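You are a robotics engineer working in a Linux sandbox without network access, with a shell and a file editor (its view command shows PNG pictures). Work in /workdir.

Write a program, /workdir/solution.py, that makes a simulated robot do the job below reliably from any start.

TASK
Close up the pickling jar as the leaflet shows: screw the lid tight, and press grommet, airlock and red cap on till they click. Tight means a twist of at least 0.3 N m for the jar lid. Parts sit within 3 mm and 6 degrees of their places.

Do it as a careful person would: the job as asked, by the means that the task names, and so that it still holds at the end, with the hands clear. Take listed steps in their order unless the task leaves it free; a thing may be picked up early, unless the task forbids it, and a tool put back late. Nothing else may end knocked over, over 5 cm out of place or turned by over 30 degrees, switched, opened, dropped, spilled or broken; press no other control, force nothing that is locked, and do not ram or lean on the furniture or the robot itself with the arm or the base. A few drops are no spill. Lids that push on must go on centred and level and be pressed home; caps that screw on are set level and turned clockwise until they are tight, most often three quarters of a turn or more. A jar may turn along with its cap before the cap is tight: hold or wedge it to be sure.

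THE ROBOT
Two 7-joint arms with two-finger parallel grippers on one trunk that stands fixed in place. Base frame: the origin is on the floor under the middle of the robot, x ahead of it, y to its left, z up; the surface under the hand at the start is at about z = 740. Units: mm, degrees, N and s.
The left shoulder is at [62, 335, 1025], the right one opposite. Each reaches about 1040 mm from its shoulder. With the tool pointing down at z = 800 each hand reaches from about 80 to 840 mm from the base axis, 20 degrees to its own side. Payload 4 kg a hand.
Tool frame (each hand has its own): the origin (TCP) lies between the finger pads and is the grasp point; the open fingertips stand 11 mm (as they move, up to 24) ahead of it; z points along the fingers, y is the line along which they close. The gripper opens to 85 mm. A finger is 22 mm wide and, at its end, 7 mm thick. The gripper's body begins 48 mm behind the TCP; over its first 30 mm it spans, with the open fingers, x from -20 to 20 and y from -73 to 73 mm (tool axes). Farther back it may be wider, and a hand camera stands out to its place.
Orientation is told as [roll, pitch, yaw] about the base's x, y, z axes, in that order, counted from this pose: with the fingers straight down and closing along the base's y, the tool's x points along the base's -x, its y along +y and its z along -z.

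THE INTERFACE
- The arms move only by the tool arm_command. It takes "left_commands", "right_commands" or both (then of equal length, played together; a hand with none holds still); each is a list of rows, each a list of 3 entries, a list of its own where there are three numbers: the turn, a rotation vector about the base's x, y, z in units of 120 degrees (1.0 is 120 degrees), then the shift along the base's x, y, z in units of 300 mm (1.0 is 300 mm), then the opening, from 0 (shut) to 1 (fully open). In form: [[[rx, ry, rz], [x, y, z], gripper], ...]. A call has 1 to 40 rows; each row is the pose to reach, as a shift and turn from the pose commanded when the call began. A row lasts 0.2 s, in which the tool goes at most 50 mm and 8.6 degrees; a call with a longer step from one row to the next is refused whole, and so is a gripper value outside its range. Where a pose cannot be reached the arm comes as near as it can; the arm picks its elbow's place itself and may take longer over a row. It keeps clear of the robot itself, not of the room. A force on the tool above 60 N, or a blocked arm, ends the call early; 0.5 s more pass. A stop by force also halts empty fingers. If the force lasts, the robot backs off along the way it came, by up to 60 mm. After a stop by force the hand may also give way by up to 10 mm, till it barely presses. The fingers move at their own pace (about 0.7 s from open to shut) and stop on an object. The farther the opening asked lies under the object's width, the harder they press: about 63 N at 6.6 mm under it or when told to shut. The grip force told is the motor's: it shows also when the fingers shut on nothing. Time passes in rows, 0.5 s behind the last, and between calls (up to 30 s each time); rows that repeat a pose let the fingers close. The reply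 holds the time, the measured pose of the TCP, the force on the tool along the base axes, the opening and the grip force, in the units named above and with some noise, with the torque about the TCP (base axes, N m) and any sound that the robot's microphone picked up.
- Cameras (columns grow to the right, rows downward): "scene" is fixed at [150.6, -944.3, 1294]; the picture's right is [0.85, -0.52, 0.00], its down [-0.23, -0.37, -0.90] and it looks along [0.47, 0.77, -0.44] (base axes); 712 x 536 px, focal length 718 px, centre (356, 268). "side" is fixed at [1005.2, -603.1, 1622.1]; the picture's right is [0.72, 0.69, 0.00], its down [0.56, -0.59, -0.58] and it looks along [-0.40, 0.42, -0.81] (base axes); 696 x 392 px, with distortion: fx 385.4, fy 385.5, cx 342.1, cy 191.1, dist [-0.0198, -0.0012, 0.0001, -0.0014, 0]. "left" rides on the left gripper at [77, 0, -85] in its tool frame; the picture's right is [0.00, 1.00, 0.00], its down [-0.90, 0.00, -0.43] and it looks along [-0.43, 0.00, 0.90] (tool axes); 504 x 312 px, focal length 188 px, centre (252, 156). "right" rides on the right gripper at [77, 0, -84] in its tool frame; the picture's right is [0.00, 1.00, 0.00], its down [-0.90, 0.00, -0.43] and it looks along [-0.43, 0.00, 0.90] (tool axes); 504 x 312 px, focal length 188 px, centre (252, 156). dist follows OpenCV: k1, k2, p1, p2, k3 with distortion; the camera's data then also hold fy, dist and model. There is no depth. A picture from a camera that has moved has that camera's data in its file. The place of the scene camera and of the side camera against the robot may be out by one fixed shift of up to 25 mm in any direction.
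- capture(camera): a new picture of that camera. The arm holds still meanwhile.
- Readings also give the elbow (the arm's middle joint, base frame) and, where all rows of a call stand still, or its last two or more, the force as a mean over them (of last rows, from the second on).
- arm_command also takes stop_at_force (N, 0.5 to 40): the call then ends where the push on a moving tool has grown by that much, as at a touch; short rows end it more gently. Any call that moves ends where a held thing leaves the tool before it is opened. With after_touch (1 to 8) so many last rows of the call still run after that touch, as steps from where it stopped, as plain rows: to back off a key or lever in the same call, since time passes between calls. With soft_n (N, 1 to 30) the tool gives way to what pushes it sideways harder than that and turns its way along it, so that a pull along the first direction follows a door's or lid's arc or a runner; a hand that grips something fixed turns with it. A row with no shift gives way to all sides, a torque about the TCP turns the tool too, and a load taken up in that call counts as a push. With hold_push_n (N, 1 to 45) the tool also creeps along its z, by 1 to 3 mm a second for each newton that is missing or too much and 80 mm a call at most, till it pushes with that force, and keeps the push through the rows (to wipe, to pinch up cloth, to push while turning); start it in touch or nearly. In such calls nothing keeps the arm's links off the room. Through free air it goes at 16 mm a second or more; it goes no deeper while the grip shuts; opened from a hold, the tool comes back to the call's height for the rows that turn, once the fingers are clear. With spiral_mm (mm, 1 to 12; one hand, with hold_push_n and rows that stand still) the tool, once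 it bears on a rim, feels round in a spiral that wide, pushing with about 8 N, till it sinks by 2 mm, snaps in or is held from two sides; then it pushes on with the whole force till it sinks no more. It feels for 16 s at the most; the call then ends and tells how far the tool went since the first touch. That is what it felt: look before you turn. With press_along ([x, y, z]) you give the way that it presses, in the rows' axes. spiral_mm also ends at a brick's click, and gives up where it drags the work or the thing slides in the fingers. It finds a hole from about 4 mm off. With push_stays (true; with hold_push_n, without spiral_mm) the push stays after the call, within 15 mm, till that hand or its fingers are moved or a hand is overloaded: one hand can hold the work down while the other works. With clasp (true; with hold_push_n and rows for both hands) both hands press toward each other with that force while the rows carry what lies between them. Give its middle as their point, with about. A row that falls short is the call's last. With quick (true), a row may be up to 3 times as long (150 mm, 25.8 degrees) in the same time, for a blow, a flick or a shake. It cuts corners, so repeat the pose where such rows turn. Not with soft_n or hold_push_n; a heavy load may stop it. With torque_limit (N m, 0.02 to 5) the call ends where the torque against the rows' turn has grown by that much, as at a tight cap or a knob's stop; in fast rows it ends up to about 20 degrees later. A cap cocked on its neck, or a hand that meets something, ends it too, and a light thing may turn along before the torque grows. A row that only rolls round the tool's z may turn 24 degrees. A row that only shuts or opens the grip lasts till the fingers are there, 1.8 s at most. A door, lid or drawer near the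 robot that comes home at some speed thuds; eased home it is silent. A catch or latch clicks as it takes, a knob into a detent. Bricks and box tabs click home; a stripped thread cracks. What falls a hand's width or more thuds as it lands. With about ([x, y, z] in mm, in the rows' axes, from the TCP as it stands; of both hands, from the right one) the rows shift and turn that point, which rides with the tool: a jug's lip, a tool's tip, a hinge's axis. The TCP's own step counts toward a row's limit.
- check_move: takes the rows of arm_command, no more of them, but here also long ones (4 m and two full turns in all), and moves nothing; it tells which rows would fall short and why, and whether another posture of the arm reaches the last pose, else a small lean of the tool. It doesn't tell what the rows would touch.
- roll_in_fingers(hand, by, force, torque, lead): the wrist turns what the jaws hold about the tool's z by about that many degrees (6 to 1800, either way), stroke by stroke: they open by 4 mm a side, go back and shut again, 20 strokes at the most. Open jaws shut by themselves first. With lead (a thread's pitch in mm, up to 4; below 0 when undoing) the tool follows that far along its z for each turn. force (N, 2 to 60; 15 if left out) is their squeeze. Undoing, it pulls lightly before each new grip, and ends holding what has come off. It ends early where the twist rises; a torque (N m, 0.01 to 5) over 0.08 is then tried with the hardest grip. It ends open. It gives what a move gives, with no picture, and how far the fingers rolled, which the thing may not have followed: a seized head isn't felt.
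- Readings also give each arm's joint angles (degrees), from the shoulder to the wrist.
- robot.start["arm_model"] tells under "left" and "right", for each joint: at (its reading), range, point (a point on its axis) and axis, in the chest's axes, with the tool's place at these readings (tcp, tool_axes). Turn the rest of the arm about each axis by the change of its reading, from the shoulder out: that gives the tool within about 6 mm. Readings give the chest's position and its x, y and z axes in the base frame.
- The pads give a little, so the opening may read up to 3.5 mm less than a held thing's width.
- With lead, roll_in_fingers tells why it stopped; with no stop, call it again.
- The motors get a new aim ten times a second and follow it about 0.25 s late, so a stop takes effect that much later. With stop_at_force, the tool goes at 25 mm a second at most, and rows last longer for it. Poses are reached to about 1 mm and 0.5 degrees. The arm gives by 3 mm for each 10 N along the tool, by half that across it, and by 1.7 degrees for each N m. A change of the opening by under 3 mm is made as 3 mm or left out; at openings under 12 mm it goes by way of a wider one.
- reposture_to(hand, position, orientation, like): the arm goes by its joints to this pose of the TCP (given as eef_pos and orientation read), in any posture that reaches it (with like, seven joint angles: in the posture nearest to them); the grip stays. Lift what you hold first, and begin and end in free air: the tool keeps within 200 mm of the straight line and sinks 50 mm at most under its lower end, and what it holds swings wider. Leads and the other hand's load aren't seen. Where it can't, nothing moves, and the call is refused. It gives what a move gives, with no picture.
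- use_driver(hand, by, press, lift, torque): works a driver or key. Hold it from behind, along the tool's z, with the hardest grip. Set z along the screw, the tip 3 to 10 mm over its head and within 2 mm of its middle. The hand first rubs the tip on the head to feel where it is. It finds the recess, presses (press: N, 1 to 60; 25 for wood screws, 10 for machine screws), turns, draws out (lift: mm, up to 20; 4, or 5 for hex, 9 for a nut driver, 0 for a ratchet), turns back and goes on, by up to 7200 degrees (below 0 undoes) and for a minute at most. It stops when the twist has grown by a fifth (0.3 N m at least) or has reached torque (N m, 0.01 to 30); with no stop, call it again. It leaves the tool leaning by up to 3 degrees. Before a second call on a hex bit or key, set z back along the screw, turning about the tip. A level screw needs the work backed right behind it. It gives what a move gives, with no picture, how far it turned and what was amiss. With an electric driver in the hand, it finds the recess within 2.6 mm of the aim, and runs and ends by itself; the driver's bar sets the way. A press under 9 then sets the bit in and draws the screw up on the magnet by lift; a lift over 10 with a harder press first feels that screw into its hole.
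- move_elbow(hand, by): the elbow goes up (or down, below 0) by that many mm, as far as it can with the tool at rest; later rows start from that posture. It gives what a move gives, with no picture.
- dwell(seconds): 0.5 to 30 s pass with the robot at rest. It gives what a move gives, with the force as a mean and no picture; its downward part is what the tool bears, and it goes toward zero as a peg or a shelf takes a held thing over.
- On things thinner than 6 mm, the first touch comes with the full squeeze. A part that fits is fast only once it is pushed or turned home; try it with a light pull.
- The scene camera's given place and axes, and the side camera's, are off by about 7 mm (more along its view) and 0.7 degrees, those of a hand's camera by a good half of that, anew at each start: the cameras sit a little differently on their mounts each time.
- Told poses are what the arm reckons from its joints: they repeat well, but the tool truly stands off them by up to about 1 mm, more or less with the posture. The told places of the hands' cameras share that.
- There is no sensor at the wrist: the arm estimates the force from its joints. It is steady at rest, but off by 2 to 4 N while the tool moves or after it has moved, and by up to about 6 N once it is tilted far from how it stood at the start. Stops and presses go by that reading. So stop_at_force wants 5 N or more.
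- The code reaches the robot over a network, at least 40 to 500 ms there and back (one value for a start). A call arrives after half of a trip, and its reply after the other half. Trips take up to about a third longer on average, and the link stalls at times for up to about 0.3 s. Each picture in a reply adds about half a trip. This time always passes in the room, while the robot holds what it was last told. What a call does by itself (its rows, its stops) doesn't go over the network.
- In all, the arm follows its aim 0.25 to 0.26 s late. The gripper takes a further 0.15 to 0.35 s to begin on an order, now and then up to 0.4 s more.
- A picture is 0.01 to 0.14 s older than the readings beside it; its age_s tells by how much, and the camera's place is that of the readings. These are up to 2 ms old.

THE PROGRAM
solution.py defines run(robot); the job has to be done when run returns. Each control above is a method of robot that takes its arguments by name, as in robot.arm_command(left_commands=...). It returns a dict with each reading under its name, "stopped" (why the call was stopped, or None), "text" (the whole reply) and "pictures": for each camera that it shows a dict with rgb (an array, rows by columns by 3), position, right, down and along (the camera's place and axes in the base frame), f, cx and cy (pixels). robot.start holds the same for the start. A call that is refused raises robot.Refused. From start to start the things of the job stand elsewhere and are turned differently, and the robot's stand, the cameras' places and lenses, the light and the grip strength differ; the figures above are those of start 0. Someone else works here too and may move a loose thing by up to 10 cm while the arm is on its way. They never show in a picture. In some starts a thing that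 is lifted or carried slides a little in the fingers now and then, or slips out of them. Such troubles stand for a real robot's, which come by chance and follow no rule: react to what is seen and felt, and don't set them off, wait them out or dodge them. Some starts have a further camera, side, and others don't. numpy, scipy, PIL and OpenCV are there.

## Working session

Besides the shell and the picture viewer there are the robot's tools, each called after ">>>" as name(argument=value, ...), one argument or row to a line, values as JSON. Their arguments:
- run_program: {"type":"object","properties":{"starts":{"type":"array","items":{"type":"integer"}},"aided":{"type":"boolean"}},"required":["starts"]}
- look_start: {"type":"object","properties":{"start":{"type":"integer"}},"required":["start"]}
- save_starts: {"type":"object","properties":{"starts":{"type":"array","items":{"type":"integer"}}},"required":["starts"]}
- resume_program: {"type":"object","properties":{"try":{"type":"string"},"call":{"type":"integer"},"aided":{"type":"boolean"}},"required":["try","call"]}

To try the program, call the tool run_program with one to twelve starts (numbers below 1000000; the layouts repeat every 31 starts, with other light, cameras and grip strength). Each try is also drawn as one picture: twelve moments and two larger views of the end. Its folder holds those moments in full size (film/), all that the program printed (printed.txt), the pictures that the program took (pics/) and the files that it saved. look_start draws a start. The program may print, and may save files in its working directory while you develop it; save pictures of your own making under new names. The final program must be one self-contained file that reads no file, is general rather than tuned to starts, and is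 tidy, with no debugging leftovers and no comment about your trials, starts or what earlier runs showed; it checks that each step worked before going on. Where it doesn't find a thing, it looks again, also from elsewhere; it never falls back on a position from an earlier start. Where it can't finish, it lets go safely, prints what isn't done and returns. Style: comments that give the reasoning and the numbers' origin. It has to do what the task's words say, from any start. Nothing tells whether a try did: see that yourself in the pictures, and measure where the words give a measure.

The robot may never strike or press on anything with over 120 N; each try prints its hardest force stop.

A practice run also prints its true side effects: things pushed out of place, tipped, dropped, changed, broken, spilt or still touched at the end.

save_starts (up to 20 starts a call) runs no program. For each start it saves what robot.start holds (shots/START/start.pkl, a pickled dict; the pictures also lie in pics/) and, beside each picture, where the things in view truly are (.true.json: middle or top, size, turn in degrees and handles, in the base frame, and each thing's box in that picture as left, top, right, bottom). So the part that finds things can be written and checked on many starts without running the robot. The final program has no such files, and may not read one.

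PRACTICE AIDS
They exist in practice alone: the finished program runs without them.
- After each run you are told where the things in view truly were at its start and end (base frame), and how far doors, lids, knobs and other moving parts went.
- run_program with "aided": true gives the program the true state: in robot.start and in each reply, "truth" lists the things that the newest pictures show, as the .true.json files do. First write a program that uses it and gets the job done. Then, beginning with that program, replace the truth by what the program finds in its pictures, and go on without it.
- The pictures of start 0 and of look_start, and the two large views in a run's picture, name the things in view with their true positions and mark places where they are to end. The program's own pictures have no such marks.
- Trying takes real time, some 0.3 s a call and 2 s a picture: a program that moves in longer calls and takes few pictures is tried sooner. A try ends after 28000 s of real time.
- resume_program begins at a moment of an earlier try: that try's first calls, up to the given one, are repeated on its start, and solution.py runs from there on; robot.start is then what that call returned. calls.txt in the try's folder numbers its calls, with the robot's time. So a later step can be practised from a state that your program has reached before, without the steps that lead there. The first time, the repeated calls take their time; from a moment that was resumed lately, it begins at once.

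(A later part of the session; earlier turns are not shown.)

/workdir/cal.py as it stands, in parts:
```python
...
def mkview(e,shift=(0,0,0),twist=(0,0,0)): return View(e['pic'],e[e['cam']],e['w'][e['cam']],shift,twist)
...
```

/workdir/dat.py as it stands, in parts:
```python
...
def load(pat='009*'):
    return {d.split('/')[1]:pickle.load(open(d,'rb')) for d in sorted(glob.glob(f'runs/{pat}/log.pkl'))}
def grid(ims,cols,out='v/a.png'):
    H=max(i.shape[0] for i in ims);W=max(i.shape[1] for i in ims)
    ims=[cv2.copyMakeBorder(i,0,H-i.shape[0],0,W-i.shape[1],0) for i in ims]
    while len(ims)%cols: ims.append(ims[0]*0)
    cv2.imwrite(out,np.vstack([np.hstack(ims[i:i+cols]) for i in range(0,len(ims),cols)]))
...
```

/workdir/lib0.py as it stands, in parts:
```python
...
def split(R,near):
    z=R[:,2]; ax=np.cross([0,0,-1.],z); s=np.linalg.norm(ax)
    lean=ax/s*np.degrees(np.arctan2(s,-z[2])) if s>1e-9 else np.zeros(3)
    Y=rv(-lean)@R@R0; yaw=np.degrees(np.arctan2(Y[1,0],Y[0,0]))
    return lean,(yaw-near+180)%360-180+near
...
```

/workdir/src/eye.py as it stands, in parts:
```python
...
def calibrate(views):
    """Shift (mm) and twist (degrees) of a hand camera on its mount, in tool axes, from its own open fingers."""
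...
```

```bash
cd /workdir && cat lib0.py && cat e6.py && cat cal.py dat.py t1.py
```

```text
import numpy as np, pickle, time
from scipy.spatial.transform import Rotation as Rot
R0=np.diag([-1.,1,-1])
def rv(v): return Rot.from_rotvec(np.asarray(v,float),degrees=True).as_matrix()
def ori(yaw=0,tilt=0,az=0):
    "tool z tips by tilt toward azimuth az"
    a=np.radians(az)
    return rv(np.array([np.sin(a),-np.cos(a),0])*tilt)@rv([0,0,yaw])@R0
def pose(r,h):
    return np.array(r[h+'_eef_pos']),Rot.from_euler('xyz',r[h+'_orientation'],degrees=True).as_matrix()@R0
def split(R,near):
    z=R[:,2]; ax=np.cross([0,0,-1.],z); s=np.linalg.norm(ax)
    lean=ax/s*np.degrees(np.arctan2(s,-z[2])) if s>1e-9 else np.zeros(3)
    Y=rv(-lean)@R@R0; yaw=np.degrees(np.arctan2(Y[1,0],Y[0,0]))
    return lean,(yaw-near+180)%360-180+near
def L(*a):
    with open('dbg.txt','a') as f: print(*a,file=f)
def fk(m,q):
    R=np.eye(3); t=np.zeros(3); P=[];A=[]
    for i in range(7):
        a=np.array(m['axis'][i]); p=np.array(m['point'][i]); A.append(R@a); P.append(R@p+t)
        Q=rv(a/np.linalg.norm(a)*(q[i]-m['at'][i])); t=R@(p-Q@p)+t; R=R@Q
    return R@np.array(m['tcp'])+t+[0,0,1024.8],R@np.array(m['tool_axes']).T,np.array(P)+[0,0,1024.8],np.array(A)
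class Rig:
    def other(s,name,h,**k):
        s.r=r=getattr(s.robot,name)(hand=h,**k); s.n+=1; s.cmd[h]=pose(r,h); s.g[h]=min(1,max(0,r[h+'_grip_width']/85))
        L(s.n,name,h,r[h+'_eef_pos'],r[h+'_orientation'],'F',r[h+'_contact_force'],'T',r[h+'_torque'],'w',r[h+'_grip_width'],r[h+'_joint angles'],{a:b for a,b in r.items() if not a.startswith(('left_','right_','chest','text','truth','pictures','left j','right j')) and b is not None}); return r
    def tr(s,name):
        t=s.truth.get(name); L('   TRUE',name,t and (t['centre'],t['tilt'],t['yaw'],t['foot_top_z']))
    def __init__(s,robot):
        s.robot=robot; s.r=robot.start; s.cmd={h:pose(s.r,h) for h in('left','right')}
        s.g={h:s.r[h+'_grip_width']/85.3 for h in('left','right')}; s.g={h:min(1,max(0,v)) for h,v in s.g.items()}
        s.n=0; s.log=[]; s.truth={t['name']:t for t in robot.start.get('truth',[])}
    def rows(s,h,p,R,step=45,turn=8):
        p0,Ra=s.cmd[h]; l0,y0=split(Ra,155); l1,y1=split(R,155)
        n=int(max(np.linalg.norm(p-p0)/step,(abs(y1-y0)+np.linalg.norm(l1-l0))/turn))+1
        return [(p0+(p-p0)*t,rv(l0+(l1-l0)*t)@rv([0,0,y0+(y1-y0)*t])@R0) for t in np.arange(1,n+1)/n]
    def play(s,paths,**k):
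        n=max(len(v) for v in paths.values())
        paths={h:v+[v[-1]]*(n-len(v)) for h,v in paths.items()}
        for i in range(0,n,20):
            a={}
            for h,v in paths.items():
                p0,Ra=s.cmd[h]
                a[h+'_commands']=[[list(Rot.from_matrix(R@Ra.T).as_rotvec(degrees=True)/120),list((p-p0)/300),s.g[h]] for p,R in v[i:i+20]]
                s.cmd[h]=v[i:i+20][-1]
            s.r=r=s.robot.arm_command(**a,**k); s.n+=1
            if r['stopped'] or 'hold_push_n' in k or any('out of reach' in a for a in r):
                for h in paths: s.cmd[h]=pose(r,h)
                break
        extra={a:b for a,b in r.items() if not a.startswith(('left_','right_','chest','text','truth','pictures','left j','right j')) and b is not None}
        for h in paths: L(s.n,h,np.round(paths[h][-1][0],1),r[h+'_eef_pos'],r[h+'_orientation'],'F',r[h+'_contact_force'],'T',r[h+'_torque'],'w',r[h+'_grip_width'],r[h+'_grip_force'],'q',np.round(r[h+'_joint angles']).astype(int).tolist(),extra)
        return r
    def move(s,h,p=None,R=None,step=45,turn=8,**k):
        p=s.cmd[h][0] if p is None else np.array(p,float); R=s.cmd[h][1] if R is None else R
        return s.play({h:s.rows(h,p,R,step,turn)},**k)
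    def by(s,h,d,**k): return s.move(h,s.cmd[h][0]+d,**k)
    def grip(s,h,w):
        s.g[h]=w/85; return s.play({h:[s.cmd[h]]})
    def cap(s,c,tag=''):
        r=s.robot.capture(camera=c); s.n+=1
        for t in r.get('truth',[]): s.truth[t['name']]=t
        s.log.append(dict(tag=tag,cam=c,pic=r['pictures'][c],left=pose(s.r,'left'),right=pose(s.r,'right'),w={h:s.r[h+'_grip_width'] for h in('left','right')},truth=r.get('truth')))
        pickle.dump(s.log,open('log.pkl','wb')); return r
def tip(w): return 24-56.85+np.sqrt(57.15**2-(w/2-5.9)**2)
def run(robot):
    g=Rig(robot); T=g.truth; Z=np.array([0,0,1.])
    C=lambda n: np.array(T[n]['centre'],float)
    for h,s in(('left',1),('right',-1)):
        g.other('reposture_to',h,position=[480,300*s,1000],orientation=[0,0,180],like=[0,25,0,80,0,75,0])
        g.g[h]=1
    R=ori(180,10,0)
    for yl,yr,x in((200,-240,620),(-20,-460,620)):
        g.play({'left':g.rows('left',np.array([x,yl,985.]),R),'right':g.rows('right',np.array([x,yr,985.]),R)})
        g.cap('left','survey'); g.cap('right','survey')
    R=ori(180,55,0); g.play({'left':g.rows('left',np.array([640,60,985.]),R),'right':g.rows('right',np.array([640,-380,985.]),R)})
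    g.cap('left','calib'); g.cap('right','calib')
    J=C('pickling jar'); J[2]=0
    def view(h,z=930):
        s=1 if h=='left' else -1; az=-60*s; R=ori(180+az,85,az); d=np.array([np.cos(np.radians(az)),np.sin(np.radians(az)),0])
        return g.rows(h,J-185*d+z*Z+R@[-77,0,85],R)
    g.play({h:g.rows(h,np.array([480,y,960.]),ori(180,20,0)) for h,y in(('left',330),('right',-450))})
    S={'left':np.array([62,335,1025.]),'right':np.array([62,-335,1025.])}
    def clip(h,p,R):
        p=p.copy()
        while np.linalg.norm(p-309.5*R[:,2]-S[h])>712:
            d=(p-S[h])*[1,1,0]; p-=3*d/np.linalg.norm(d)
        return p
    def go(h,p,R):
        p0,R0_=g.cmd[h]; out=[]
        for q,Q in((np.r_[p0[:2],max(p0[2],900)],R0_),(np.r_[p[:2],max(p[2],900)],R),(p,R)):
            q=clip(h,q,Q); out+=g.rows(h,q,Q); keep=g.cmd[h] if len(out)==0 else None; g.cmd[h]=(q,Q)
        g.cmd[h]=(p0,R0_); g.play({h:out+out[-1:]*2})
    names=['glass weight','jar gasket','jar lid','grommet','airlock','float cup','airlock cap']
    for h in('left','right'):
        for n in sorted([n for n in names if n in T and (C(n)[1]>J[1]+60)==(h=='left')],key=lambda n:C(n)[1]):
            c=C(n); d=c-S[h]; az=np.degrees(np.arctan2(d[1],d[0])); lean=32 if c[0]>755 else 18
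            R=ori(180+az,lean,az); side=R[:,1]*np.sign(R[1,1])*np.sign(c[1]-J[1])
            if c[1]<J[1]-300: side=-side
            for tag,back,off in(('lateral',95,120),('pre',55,0)):
                c=C(n); p=c-back*R[:,2]+off*side
                if p[0]>745: p[0]=745
                if np.linalg.norm((p-J)[:2])<135 or np.linalg.norm((p-90*R[:,2]-J)[:2])<120: p[2]=max(p[2],885)
                go(h,p,R); g.cap(h,tag+' '+n)
        go(h,np.array([480,330 if h=='left' else -450,960.]),ori(180,20,0))
    go('right',J+[-25,0,915],ori(195,15,15)); g.cap('right','jar top')
from dat import *
exec(open('src/eye.py').read())
def mkview(e,shift=(0,0,0),twist=(0,0,0)): return View(e['pic'],e[e['cam']],e['w'][e['cam']],shift,twist)
if __name__=='__main__':
    D=load()
    ims=[]
    for k in ['009_start124','009_start129']:
        es=[e for e in D[k] if e['cam']=='right' and e['tag']!='survey']
        v=mkview(es[0]); m=np.mean([e['pic']['rgb'] for e in es],0)
        im=cv2.resize((255*(m[...,::-1]/255)**.7).astype('u1')[160:],None,fx=4,fy=4,interpolation=cv2.INTER_CUBIC)
        c,_=cv2.findContours(cv2.resize(v.hand[160:],None,fx=4,fy=4,interpolation=0),0,1); cv2.drawContours(im,c,-1,(0,255,0),1)
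        ims.append(im)
    grid(ims,1)
import pickle,glob,numpy as np,cv2
def load(pat='009*'):
    return {d.split('/')[1]:pickle.load(open(d,'rb')) for d in sorted(glob.glob(f'runs/{pat}/log.pkl'))}
def grid(ims,cols,out='v/a.png'):
    H=max(i.shape[0] for i in ims);W=max(i.shape[1] for i in ims)
    ims=[cv2.copyMakeBorder(i,0,H-i.shape[0],0,W-i.shape[1],0) for i in ims]
    while len(ims)%cols: ims.append(ims[0]*0)
    cv2.imwrite(out,np.vstack([np.hstack(ims[i:i+cols]) for i in range(0,len(ims),cols)]))
def truth(e): return {t['name']:t for t in e['truth'] or []}
from cal import *
NM={'weight':'glass weight','gasket':'jar gasket','lid':'jar lid','grommet':'grommet','airlock':'airlock','cup':'float cup','cap':'airlock cap','neck':'pickling jar'}
def draw(v,b,size=180,hiding=(),zoom=None):
    uv,z=v.project(b.centre); s=zoom or (max(max(2*r for _,_,r in b.solids),max(h for _,h,_ in b.solids)*2)*1.15+18)*v.f/z
    s=max(8,min(int(s),400)); k=size/s
    im=cv2.resize(cv2.getRectSubPix(v.rgb[...,::-1].copy(),(s,s),tuple(map(float,uv))),(size,size),interpolation=cv2.INTER_CUBIC).clip(0,255).astype('u1')
    e=b.edges(v,2.5,hiding)
    if e:
        for p,n,o,m in zip(e[4],e[5],e[2],e[3]):
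            q=(p-uv)*k+size/2-.5; cv2.circle(im,tuple((q*16).astype(int)),12,(0,255,0) if abs(o)<.8 and m>.3 else (255,0,255),-1,cv2.LINE_AA,4)
    return im
def axes_for(tilt):
    if tilt<40: return [UP]
    if tilt>140: return [-UP]
    return [(np.cos(a),np.sin(a),0) for a in np.radians(np.arange(0,360,30))]
if __name__=='__main__':
  import time
  D=load(); ims=[]
  for k,l in list(D.items())[:8]:
    for n,N in NM.items():
        es=[e for e in l if e['tag'].endswith(N)] if n!='neck' else [l[1],l[-1]]
        t=truth(es[-1])[N]; c=np.array(t['centre'])
        if n=='neck': c[2]=842.5
        vs=[mkview(e) for e in es]; t0=time.time()
        b=max((Body(n,c,a).fit(vs) for a in axes_for(t['tilt'])),key=lambda b:b.support)
        print(k[-3:],n,np.round(b.centre-c,1),round(angle(b.axis,UP),1),t['tilt'],round(b.support,2),round(time.time()-t0,2)) if k[-1] in '45' else 0
        ims+=[draw(v,b,120) for v in vs]
  grid(ims,16)
```

```bash
cd /workdir && cat e4.py; cat t9.py; cat t6.py; cat vlog.py; cat short.sh; ls start0/pics pics | head -30
```

```text
import os
def tip(w): return 24-56.85+np.sqrt(57.15**2-(w/2-5.9)**2)
def run(robot):
    g=Rig(robot); T=g.truth
    C=lambda n: np.array(T[n]['centre'],float)
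    L(os.getcwd())
    var=int(os.getcwd().split('start')[-1].split('/')[0])//31%4 if 'start' in os.getcwd() else int(robot.start['pictures']['scene']['position'][0]*10)%4
    L('var',var)
    J=C('pickling jar'); J[2]=0; Z=np.array([0,0,1.])
    for h,s in(('left',1),('right',-1)):
        g.other('reposture_to',h,position=[480,300*s,1000],orientation=[0,0,180],like=[0,25,0,80,0,75,0])
    def viewer(h,z=930):
        s=1 if h=='left' else -1; az=-60*s; R=ori(180+az,85,az); d=np.array([np.cos(np.radians(az)),np.sin(np.radians(az)),0])
        g.move(h,J-185*d+z*Z+R@[-77,0,85],R)
    def at(h,pt,R,w,deep,z=None,**k):
        return g.move(h,pt-R[:,2]*(tip(w)-deep),R,**k)
    def find(h,n,R,w,high=170):
        c=C(n); at(h,c+high*Z,R,w,4); at(h,c+60*Z,R,w,4); g.cap(h,n)
        if np.linalg.norm(C(n)-c)>3: c=C(n); at(h,c+60*Z,R,w,4); g.cap(h,n)
        return C(n)
    def up(h,d):
        p=pose(g.r,h)[0]+d*Z
        for i in range(4):
            g.cmd[h]=pose(g.r,h); g.move(h,p)
            if np.linalg.norm(pose(g.r,h)[0]-p)<3: break
    viewer('right',910)
    wall=var in(0,1)
    R=ori(180,22,0); g.g['left']=.3 if wall else .85
    off=np.array([0,25.,0])*wall; W=7 if wall else 50
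    c=find('left','jar gasket',R,W)
    at('left',c+off+R[:,0]*3+2*Z,R,W,4,step=25)
    for w in ([0] if wall else [56,52,48] if var==2 else [52,44,38]): g.grip('left',w)
    g.cap('left','gasket held'); g.by('left',170*Z)
    R=ori(145,22,-35); off=rv([0,0,-35])@off+R[:,0]*3
    at('left',J+off+900*Z,R,W,4); g.cap('right','gasket over'); g.cap('left','gasket over'); g.tr('jar gasket')
    at('left',J+off+870*Z,R,W,4); g.by('left',-30*Z,stop_at_force=6); g.cap('right','gasket in'); g.cap('left','gasket in'); g.tr('jar gasket')
    g.grip('left',18 if wall else 66); at('left',J+915*Z,R,W,4); g.cap('right','gasket done'); g.cap('left','gasket done'); g.tr('jar gasket')
    # lid
    R=ori(180,20,0); g.g['left']=.75
    c=find('left','jar lid',R,38); at('left',c+12*Z,R,38,7,step=25); g.grip('left',0); g.by('left',170*Z)
    R=ori(145,20,-35); at('left',J+915*Z,R,38,7); g.cap('right','lid over'); g.cap('left','lid over'); g.tr('jar lid')
    at('left',J+895*Z,R,38,7); g.by('left',-40*Z,stop_at_force=8); g.cap('right','lid in'); g.tr('jar lid')
    g.grip('left',60); g.by('left',40*Z); g.cap('left','lid set'); g.tr('jar lid')
    g.play({'left':g.rows('left',np.array([520,200,980.]),ori(150,30,-30)),'right':g.rows('right',np.array([600,-250,950.]),ori(180))})
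    c=C('jar lid'); g.g['right']=.7; R=ori(330 if var%2 else 200); at('right',J+(c[2]+50)*Z,R,38,7); viewer('left',950); at('right',J+(c[2]+12)*Z,R,38,7,step=20); g.cap('left','lid before')
    if var%2==0:
      for i in range(3):
        r=g.other('roll_in_fingers','right',by=720,torque=.5,lead=3,force=30); g.cap('left','lid rolled'); g.tr('jar lid'); g.tr('pickling jar')
        if r['stopped']: break
    else:
      for i in range(3):
        g.grip('right',0); stop=False
        for k in range(4):
            p,R=g.cmd['right']
            r=g.play({'right':[(p-Z*3*a/360,rv([0,0,-a])@R) for a in np.arange(1,8)*10]},torque_limit=.45); g.cap('left','lid turn'); g.tr('jar lid'); g.tr('pickling jar')
            if r['stopped']: stop=True; break
        g.grip('right',50)
        if stop: break
        p,R=g.cmd['right']; g.play({'right':[(p,rv([0,0,a])@R) for a in np.arange(1,15)*20]})
    g.grip('right',60); g.by('right',40*Z); g.cap('right','lid done'); g.tr('jar lid')
    top=T['jar lid']['foot_top_z'][1]
    # grommet
    R=ori(200); g.g['right']=.5
    c=find('right','grommet',R,20,190); at('right',c+7*Z,R,20,4,step=25); g.grip('right',19); g.by('right',180*Z)
    at('right',J+(top+30)*Z,R,20,4); g.cap('right','grommet over'); g.tr('grommet')
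    g.by('right',-35*Z,stop_at_force=6); g.cap('left','grommet in'); g.tr('grommet')
    g.grip('right',35); g.by('right',15*Z); g.grip('right',0)
    g.by('right',-35*Z,stop_at_force=6)
    if var%2: g.by('right',-20*Z,stop_at_force=35)
    else:
      for f in (10,20,30,45):
        r=g.play({'right':[g.cmd['right']]*6},hold_push_n=f)
        if r.get('heard'): break
    up('right',30); g.g['right']=.7; g.cap('left','grommet done'); g.tr('grommet')
    top=T['grommet']['foot_top_z'][1]
    # airlock
    u=np.array([np.cos(np.radians(81)),np.sin(np.radians(81)),0]); R=ori(261,15,-99)
    c=find('right','airlock',R,34); at('right',c+8*u,R,34,8,step=25); g.grip('right',0 if var<2 else 30); g.cap('right','airlock held'); g.by('right',130*Z)
    R=ori(210,75,30); at('right',J+[-60,-90,top+85],R,34,8); at('right',J+(top+47.5+20)*Z,R,34,8); g.cap('right','airlock over'); g.cap('left','airlock over'); g.tr('airlock')
    e=J-C('airlock'); e[2]=0; g.by('right',e); g.cap('left','airlock over2'); g.tr('airlock')
    g.by('right',-50*Z,stop_at_force=6); g.cap('left','airlock in'); g.tr('airlock')
    for f in (10,20,30,45):
        r=g.play({'right':[g.cmd['right']]*6},hold_push_n=f,press_along=[0,0,-1]); g.cap('left','airlock pushed'); g.tr('airlock')
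        if r.get('heard'): break
    g.grip('right',60); up('right',70); g.cap('left','airlock done'); g.cap('right','airlock done'); g.tr('airlock')
    top=T['airlock']['foot_top_z'][1]
    g.move('right',[640,-300,980],ori(190,30,10))
    # cup
    R=ori(180,25,0); g.g['right']=.5
    c=find('right','float cup',R,21); at('right',c+13*Z+R[:,0]*4,R,21,2,step=25); g.grip('right',18); g.by('right',[-80,0,100]); g.by('right',[-40,40,140])
    R=ori(200,25,20); at('right',J+(top+50)*Z+R[:,0]*4,R,21,2); g.cap('right','cup over'); g.cap('left','cup over'); g.tr('float cup')
    g.by('right',-70*Z,stop_at_force=6); g.cap('left','cup in'); g.cap('right','cup in'); g.tr('float cup')
    g.grip('right',45); g.by('right',30*Z); g.cap('left','cup done'); g.cap('right','cup done'); g.tr('float cup')
    g.move('right',[600,-200,1000],ori(190,20,10))
    # cap
    R=ori(180,20,0); g.g['right']=.75
    c=find('right','airlock cap',R,40); at('right',c+1.5*Z+R[:,0]*4,R,40,2,step=25); g.grip('right',0 if var<2 else 37); g.by('right',240*Z)
    R=ori(200,20,20); at('right',J+(top+25)*Z+R[:,0]*4,R,40,2); g.cap('right','cap over'); g.cap('left','cap over'); g.tr('airlock cap')
    g.by('right',-40*Z,stop_at_force=6); g.cap('left','cap in'); g.tr('airlock cap')
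    if var%2: g.grip('right',55); g.by('right',20*Z); g.cap('left','cap let go'); g.tr('airlock cap'); g.grip('right',0); at('right',J+(top+15)*Z+R[:,0]*10,R,0,0); g.by('right',-30*Z,stop_at_force=6)
    for f in (10,20,30,45):
        r=g.play({'right':[g.cmd['right']]*6},hold_push_n=f,press_along=[0,0,-1]); g.cap('left','cap pushed'); g.tr('airlock cap')
        if r.get('heard'): break
    if var%2==0: g.grip('right',60)
    up('right',30); g.cap('left','cap done'); g.cap('right','cap done')
    for n in T: g.tr(n)
from t1 import *
np.set_printoptions(suppress=True,linewidth=200)
D=load('009*'); BA=pickle.load(open('ba.pkl','rb')); W={n:[] for n in NM}
for k,l in D.items():
    C={h:calibrate([mkview(e) for e in l if e['cam']==h and e['tag']!='survey'])[0] for h in('left','right')}
    for n,N in NM.items():
        es=[e for e in l if e['tag'].endswith(N)] if n!='neck' else [l[1],l[2],l[-1]]
        t=truth(es[-1])[N]; c=np.array(t['centre'])
        if n=='neck': c[2]=843.5
        W[n].append(([mkview(e,C[e['cam']][:3],C[e['cam']][3:]) for e in es],c,t['tilt'],BA[k][1][n]))
def ev(n,S=None,M=None):
    SHAPES[n]=(S or SHAPES[n][0],SHAPES[n][1] if M is None else M); E=[]
    for vs,c,tilt,p in W[n]:
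        b=Body(n,*p).fit(vs); E.append(np.r_[b.centre-c,abs(angle(b.axis,UP)-tilt),b.support])
    E=np.array(E); print(n,SHAPES[n],E.mean(0).round(2),E.std(0).round(2)[:4])
for lo in(-11,-9,-7.5,-6): 
  for hi in (-3.3,-2): ev('weight',[(lo,hi,24.1),(hi,11,7.5)])
for lo in(1,2.5,4): ev('gasket',[(lo,5,29.1),(-5,lo,24)])
ev('gasket',None,[(5,21.5)])
ev('lid'); ev('lid',None,[(17,8.2)])
for lo,hi in((-5.5,5.5),(-4.5,5),(-5.5,4.5),(-4.5,4.5)): ev('cap',[(lo,hi,19.9)])
ev('neck'); ev('neck',None,[(11.5,25.5)]); ev('neck',[(-8,11.5,29.1)]); ev('airlock'); ev('grommet'); ev('cup')
from t1 import *
np.set_printoptions(suppress=True,linewidth=200)
D=load('009*'); E=[]
for k,l in D.items():
    for h in('left','right'):
        vs=[mkview(e) for e in l if e['cam']==h and e['tag']!='survey']
        ref,q=calibrate(vs); r=[]
        for v in vs:
            m,q1=calibrate([v]); d=m-ref
            r.append(np.r_[np.concatenate([d[:3]+np.radians(np.cross(d[3:],np.array([0,0,z])-CAMERA_PLACE)) for z in(20,100)]),q1])
        r=np.array(r); E.append(r); print(k[-3:],h[0],round(q,2),ref.round(2),r.std(0).round(2)[:6],r[:,6].min().round(2)) if h=='right' else 0
E=np.vstack(E)
for lo,hi in((0,.7),(.7,.85),(.85,1.1)):
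    s=E[(E[:,6]>=lo)&(E[:,6]<hi)]; print(lo,len(s),s.std(0).round(2),np.abs(s).max(0).round(2))
import sys,cv2,numpy as np,pickle,re
# vlog.py run cols scale crop(x0,y0,x1,y1 or -) regex
run,cols,sc,crop,pat=sys.argv[1],int(sys.argv[2]),float(sys.argv[3]),sys.argv[4],sys.argv[5]
ims=[]
for r in run.split(','):
  for i,e in enumerate(pickle.load(open(f'runs/{r}/log.pkl','rb'))):
    name=f"{i} {e['cam']} {e['tag']}"
    if not re.search(pat,name): continue
    im=e['pic']['rgb'][...,::-1]
    if crop!='-': x0,y0,x1,y1=map(int,crop.split(',')); im=im[y0:y1,x0:x1]
    im=cv2.resize(im,None,fx=sc,fy=sc,interpolation=cv2.INTER_CUBIC if sc>=1 else cv2.INTER_AREA)
    cv2.putText(im,name,(3,14),0,0.5,(0,255,255),1); ims.append(im)
H=max(i.shape[0] for i in ims);W=max(i.shape[1] for i in ims)
ims=[cv2.copyMakeBorder(i,0,H-i.shape[0],0,W-i.shape[1],0) for i in ims]
while len(ims)%cols: ims.append(ims[0]*0)
cv2.imwrite('v/a.png',np.vstack([np.hstack(ims[i:i+cols]) for i in range(0,len(ims),cols)]))
#!/bin/bash
sed -E "s/  */ /g; s/, /,/g; s/ T \[[^]]*\]//; s/time_s/t/; s/ q \[[^]]*\]//; s/stopped in row ([0-9]+) \([a-z ]*\): the force on the tool changed[^\"]*/TOUCH\1/; s/hand out of reach,approached as far as the arm can/SHORT/" | cut -c1-${1:-220}
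pics:

start0/pics:
000_left.json
000_left.png
000_right.json
000_right.png
000_scene.json
000_scene.png
000_side.json
000_side.png
```

View /workdir/start0/pics/000_scene.png

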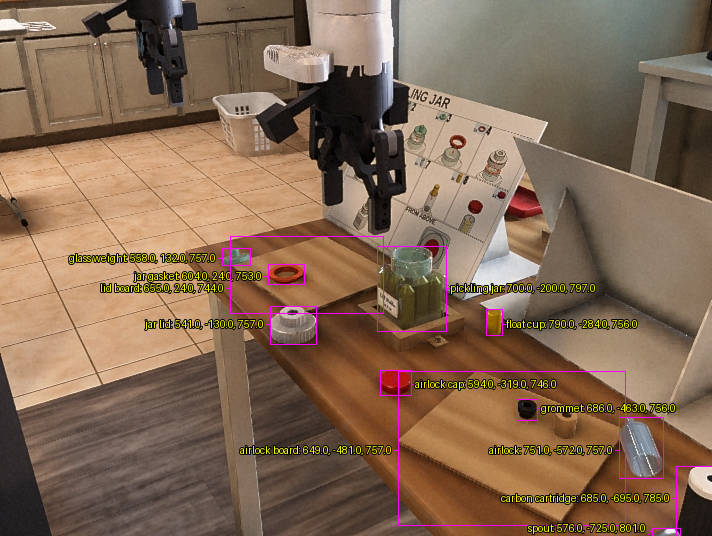

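```bash
cd /workdir && python vlog.py 010_start141,011_start147 3 1 - 'survey|calib' 
```

```text
(no output)
```

View /workdir/v/a.png

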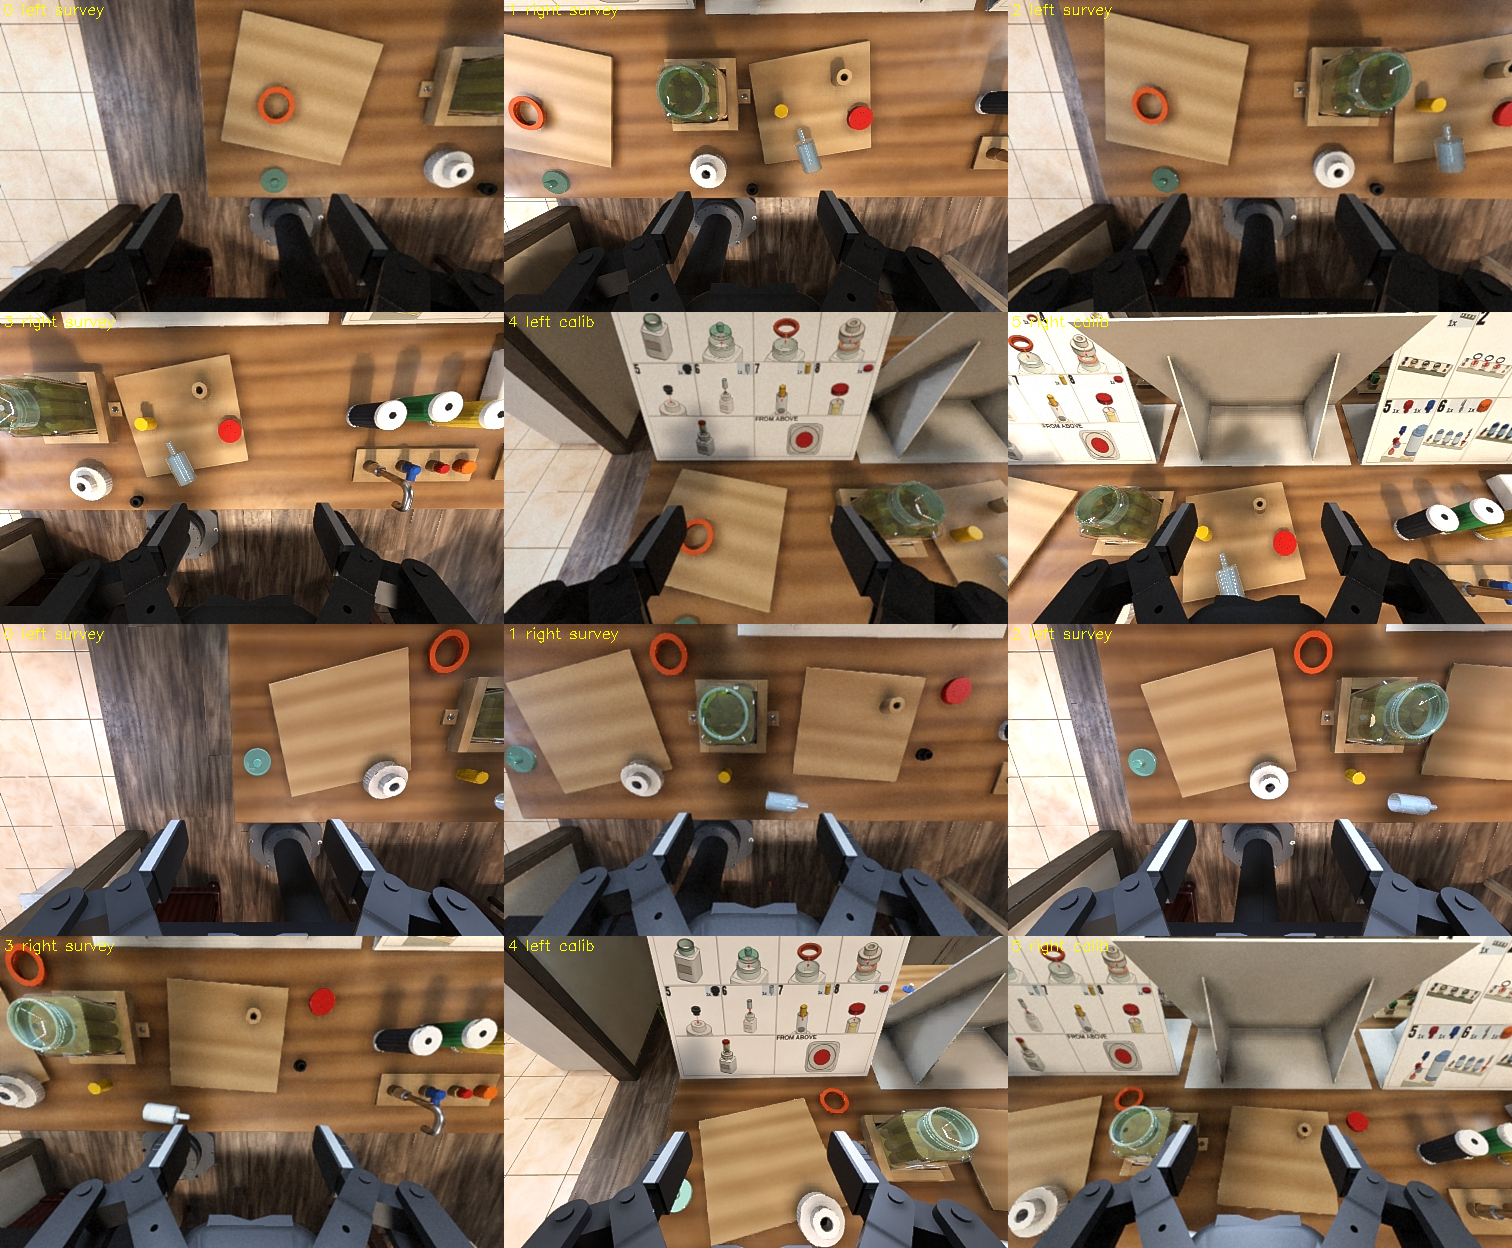

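```bash
cd /workdir && cat > t10.py <<'E'
from t1 import *
np.set_printoptions(suppress=True,linewidth=200)
D=load('01[01]*'); E=[]
for k,l in D.items():
    out=k[-3:]
    for h in('left','right'):
        ref,q=calibrate([mkview(e) for e in l if e['cam']==h and e['tag']!='survey'])
        m,q1=calibrate([mkview(e) for e in l if e['cam']==h and e['tag']=='calib']); d=m-ref
        out+=f" | {q:.2f} {q1:.2f} {(d[:3]+np.radians(np.cross(d[3:],np.array([0,0,40])-CAMERA_PLACE))).round(2)}"
    print(out)
E
python t10.py
```

```text
136 | 0.90 0.91 [-0.53  0.04 -0.08] | 0.90 0.96 [-0.47 -0.02 -0.12]
137 | 0.84 0.85 [-0.26  0.07 -0.34] | 0.91 0.93 [-0.44  0.01 -0.19]
138 | 0.64 0.64 [-0.27 -0.16 -0.49] | 0.95 0.95 [-0.28 -0.06 -0.07]
139 | 0.92 0.88 [-0.29  0.08 -0.13] | 0.93 0.86 [ 0.07 -0.09 -0.48]
140 | 0.65 0.68 [-0.32  0.1  -0.16] | 0.88 0.88 [-0.05  0.   -0.15]
141 | 0.66 0.65 [ 0.25  0.06 -0.06] | 0.95 1.00 [-0.09  0.04  0.01]
142 | 0.92 0.90 [-0.44  0.02 -0.15] | 0.88 0.89 [-0.26  0.03  0.03]
143 | 0.71 0.62 [-0.04  0.16 -0.31] | 0.90 0.94 [-0.12 -0.01 -0.08]
144 | 0.89 0.86 [-0.38  0.06 -0.12] | 0.89 0.95 [-0.4  -0.01 -0.08]
145 | 0.61 0.69 [-0.27  0.14 -0.1 ] | 0.91 0.93 [-0.34 -0.02 -0.12]
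146 | 0.91 0.91 [-0.28  0.03 -0.11] | 0.87 0.89 [-0.41  0.04 -0.1 ]
147 | 0.82 0.44 [ 7.08 -3.39 -6.22] | 0.93 0.86 [-0.26  0.04  0.07]
148 | 0.95 0.89 [-0.09  0.06 -0.01] | 0.94 0.99 [-0.06 -0.01  0.02]
149 | 0.97 0.95 [-0.26  0.06 -0.04] | 0.89 0.96 [-0.06 -0.04 -0.  ]
150 | 0.80 0.54 [ 0.78 -0.02 -1.09] | 0.95 1.00 [-0.35  0.02 -0.2 ]
151 | 0.90 0.88 [-0.2   0.04 -0.02] | 0.89 1.00 [-0.31  0.03 -0.01]
152 | 0.64 0.66 [-0.94 -0.08 -0.24] | 0.84 0.84 [-0.37 -0.06 -0.18]
153 | 0.95 0.94 [-0.45  0.01 -0.13] | 0.89 0.99 [-0.21 -0.04 -0.04]
154 | 0.80 0.91 [-0.62  0.13 -0.22] | 0.94 1.00 [-0.17 -0.01 -0.04]
```

```bash
cd /workdir && cat > t11.py <<'E'
from t1 import *
import sys
D=load('01[01]*'); ims=[]
for k,l in D.items():
    if k[-3:] not in sys.argv[1].split(','): continue
    e=[e for e in l if e['cam']=='left' and e['tag']=='calib'][0]
    v=mkview(e); m,q=calibrate([v]); uv,n,o,me=calibrate.last
    im=cv2.resize((255*(v.rgb[...,::-1]/255)**.6).astype('u1')[170:,60:444],None,fx=3.5,fy=3.5,interpolation=cv2.INTER_CUBIC)
    for p,oo in zip(uv,o): cv2.circle(im,(int((p[0]-60+.5)*3.5),int((p[1]-170+.5)*3.5)),2,(0,255,0) if abs(oo)<.5 else (255,0,255),-1)
    cv2.putText(im,k[-3:]+f' {q:.2f} {m.round(1)}',(5,20),0,.7,(0,255,255),2); ims.append(im)
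grid(ims,1)
E
python t11.py 138,147,150
```

```text
(no output)
```

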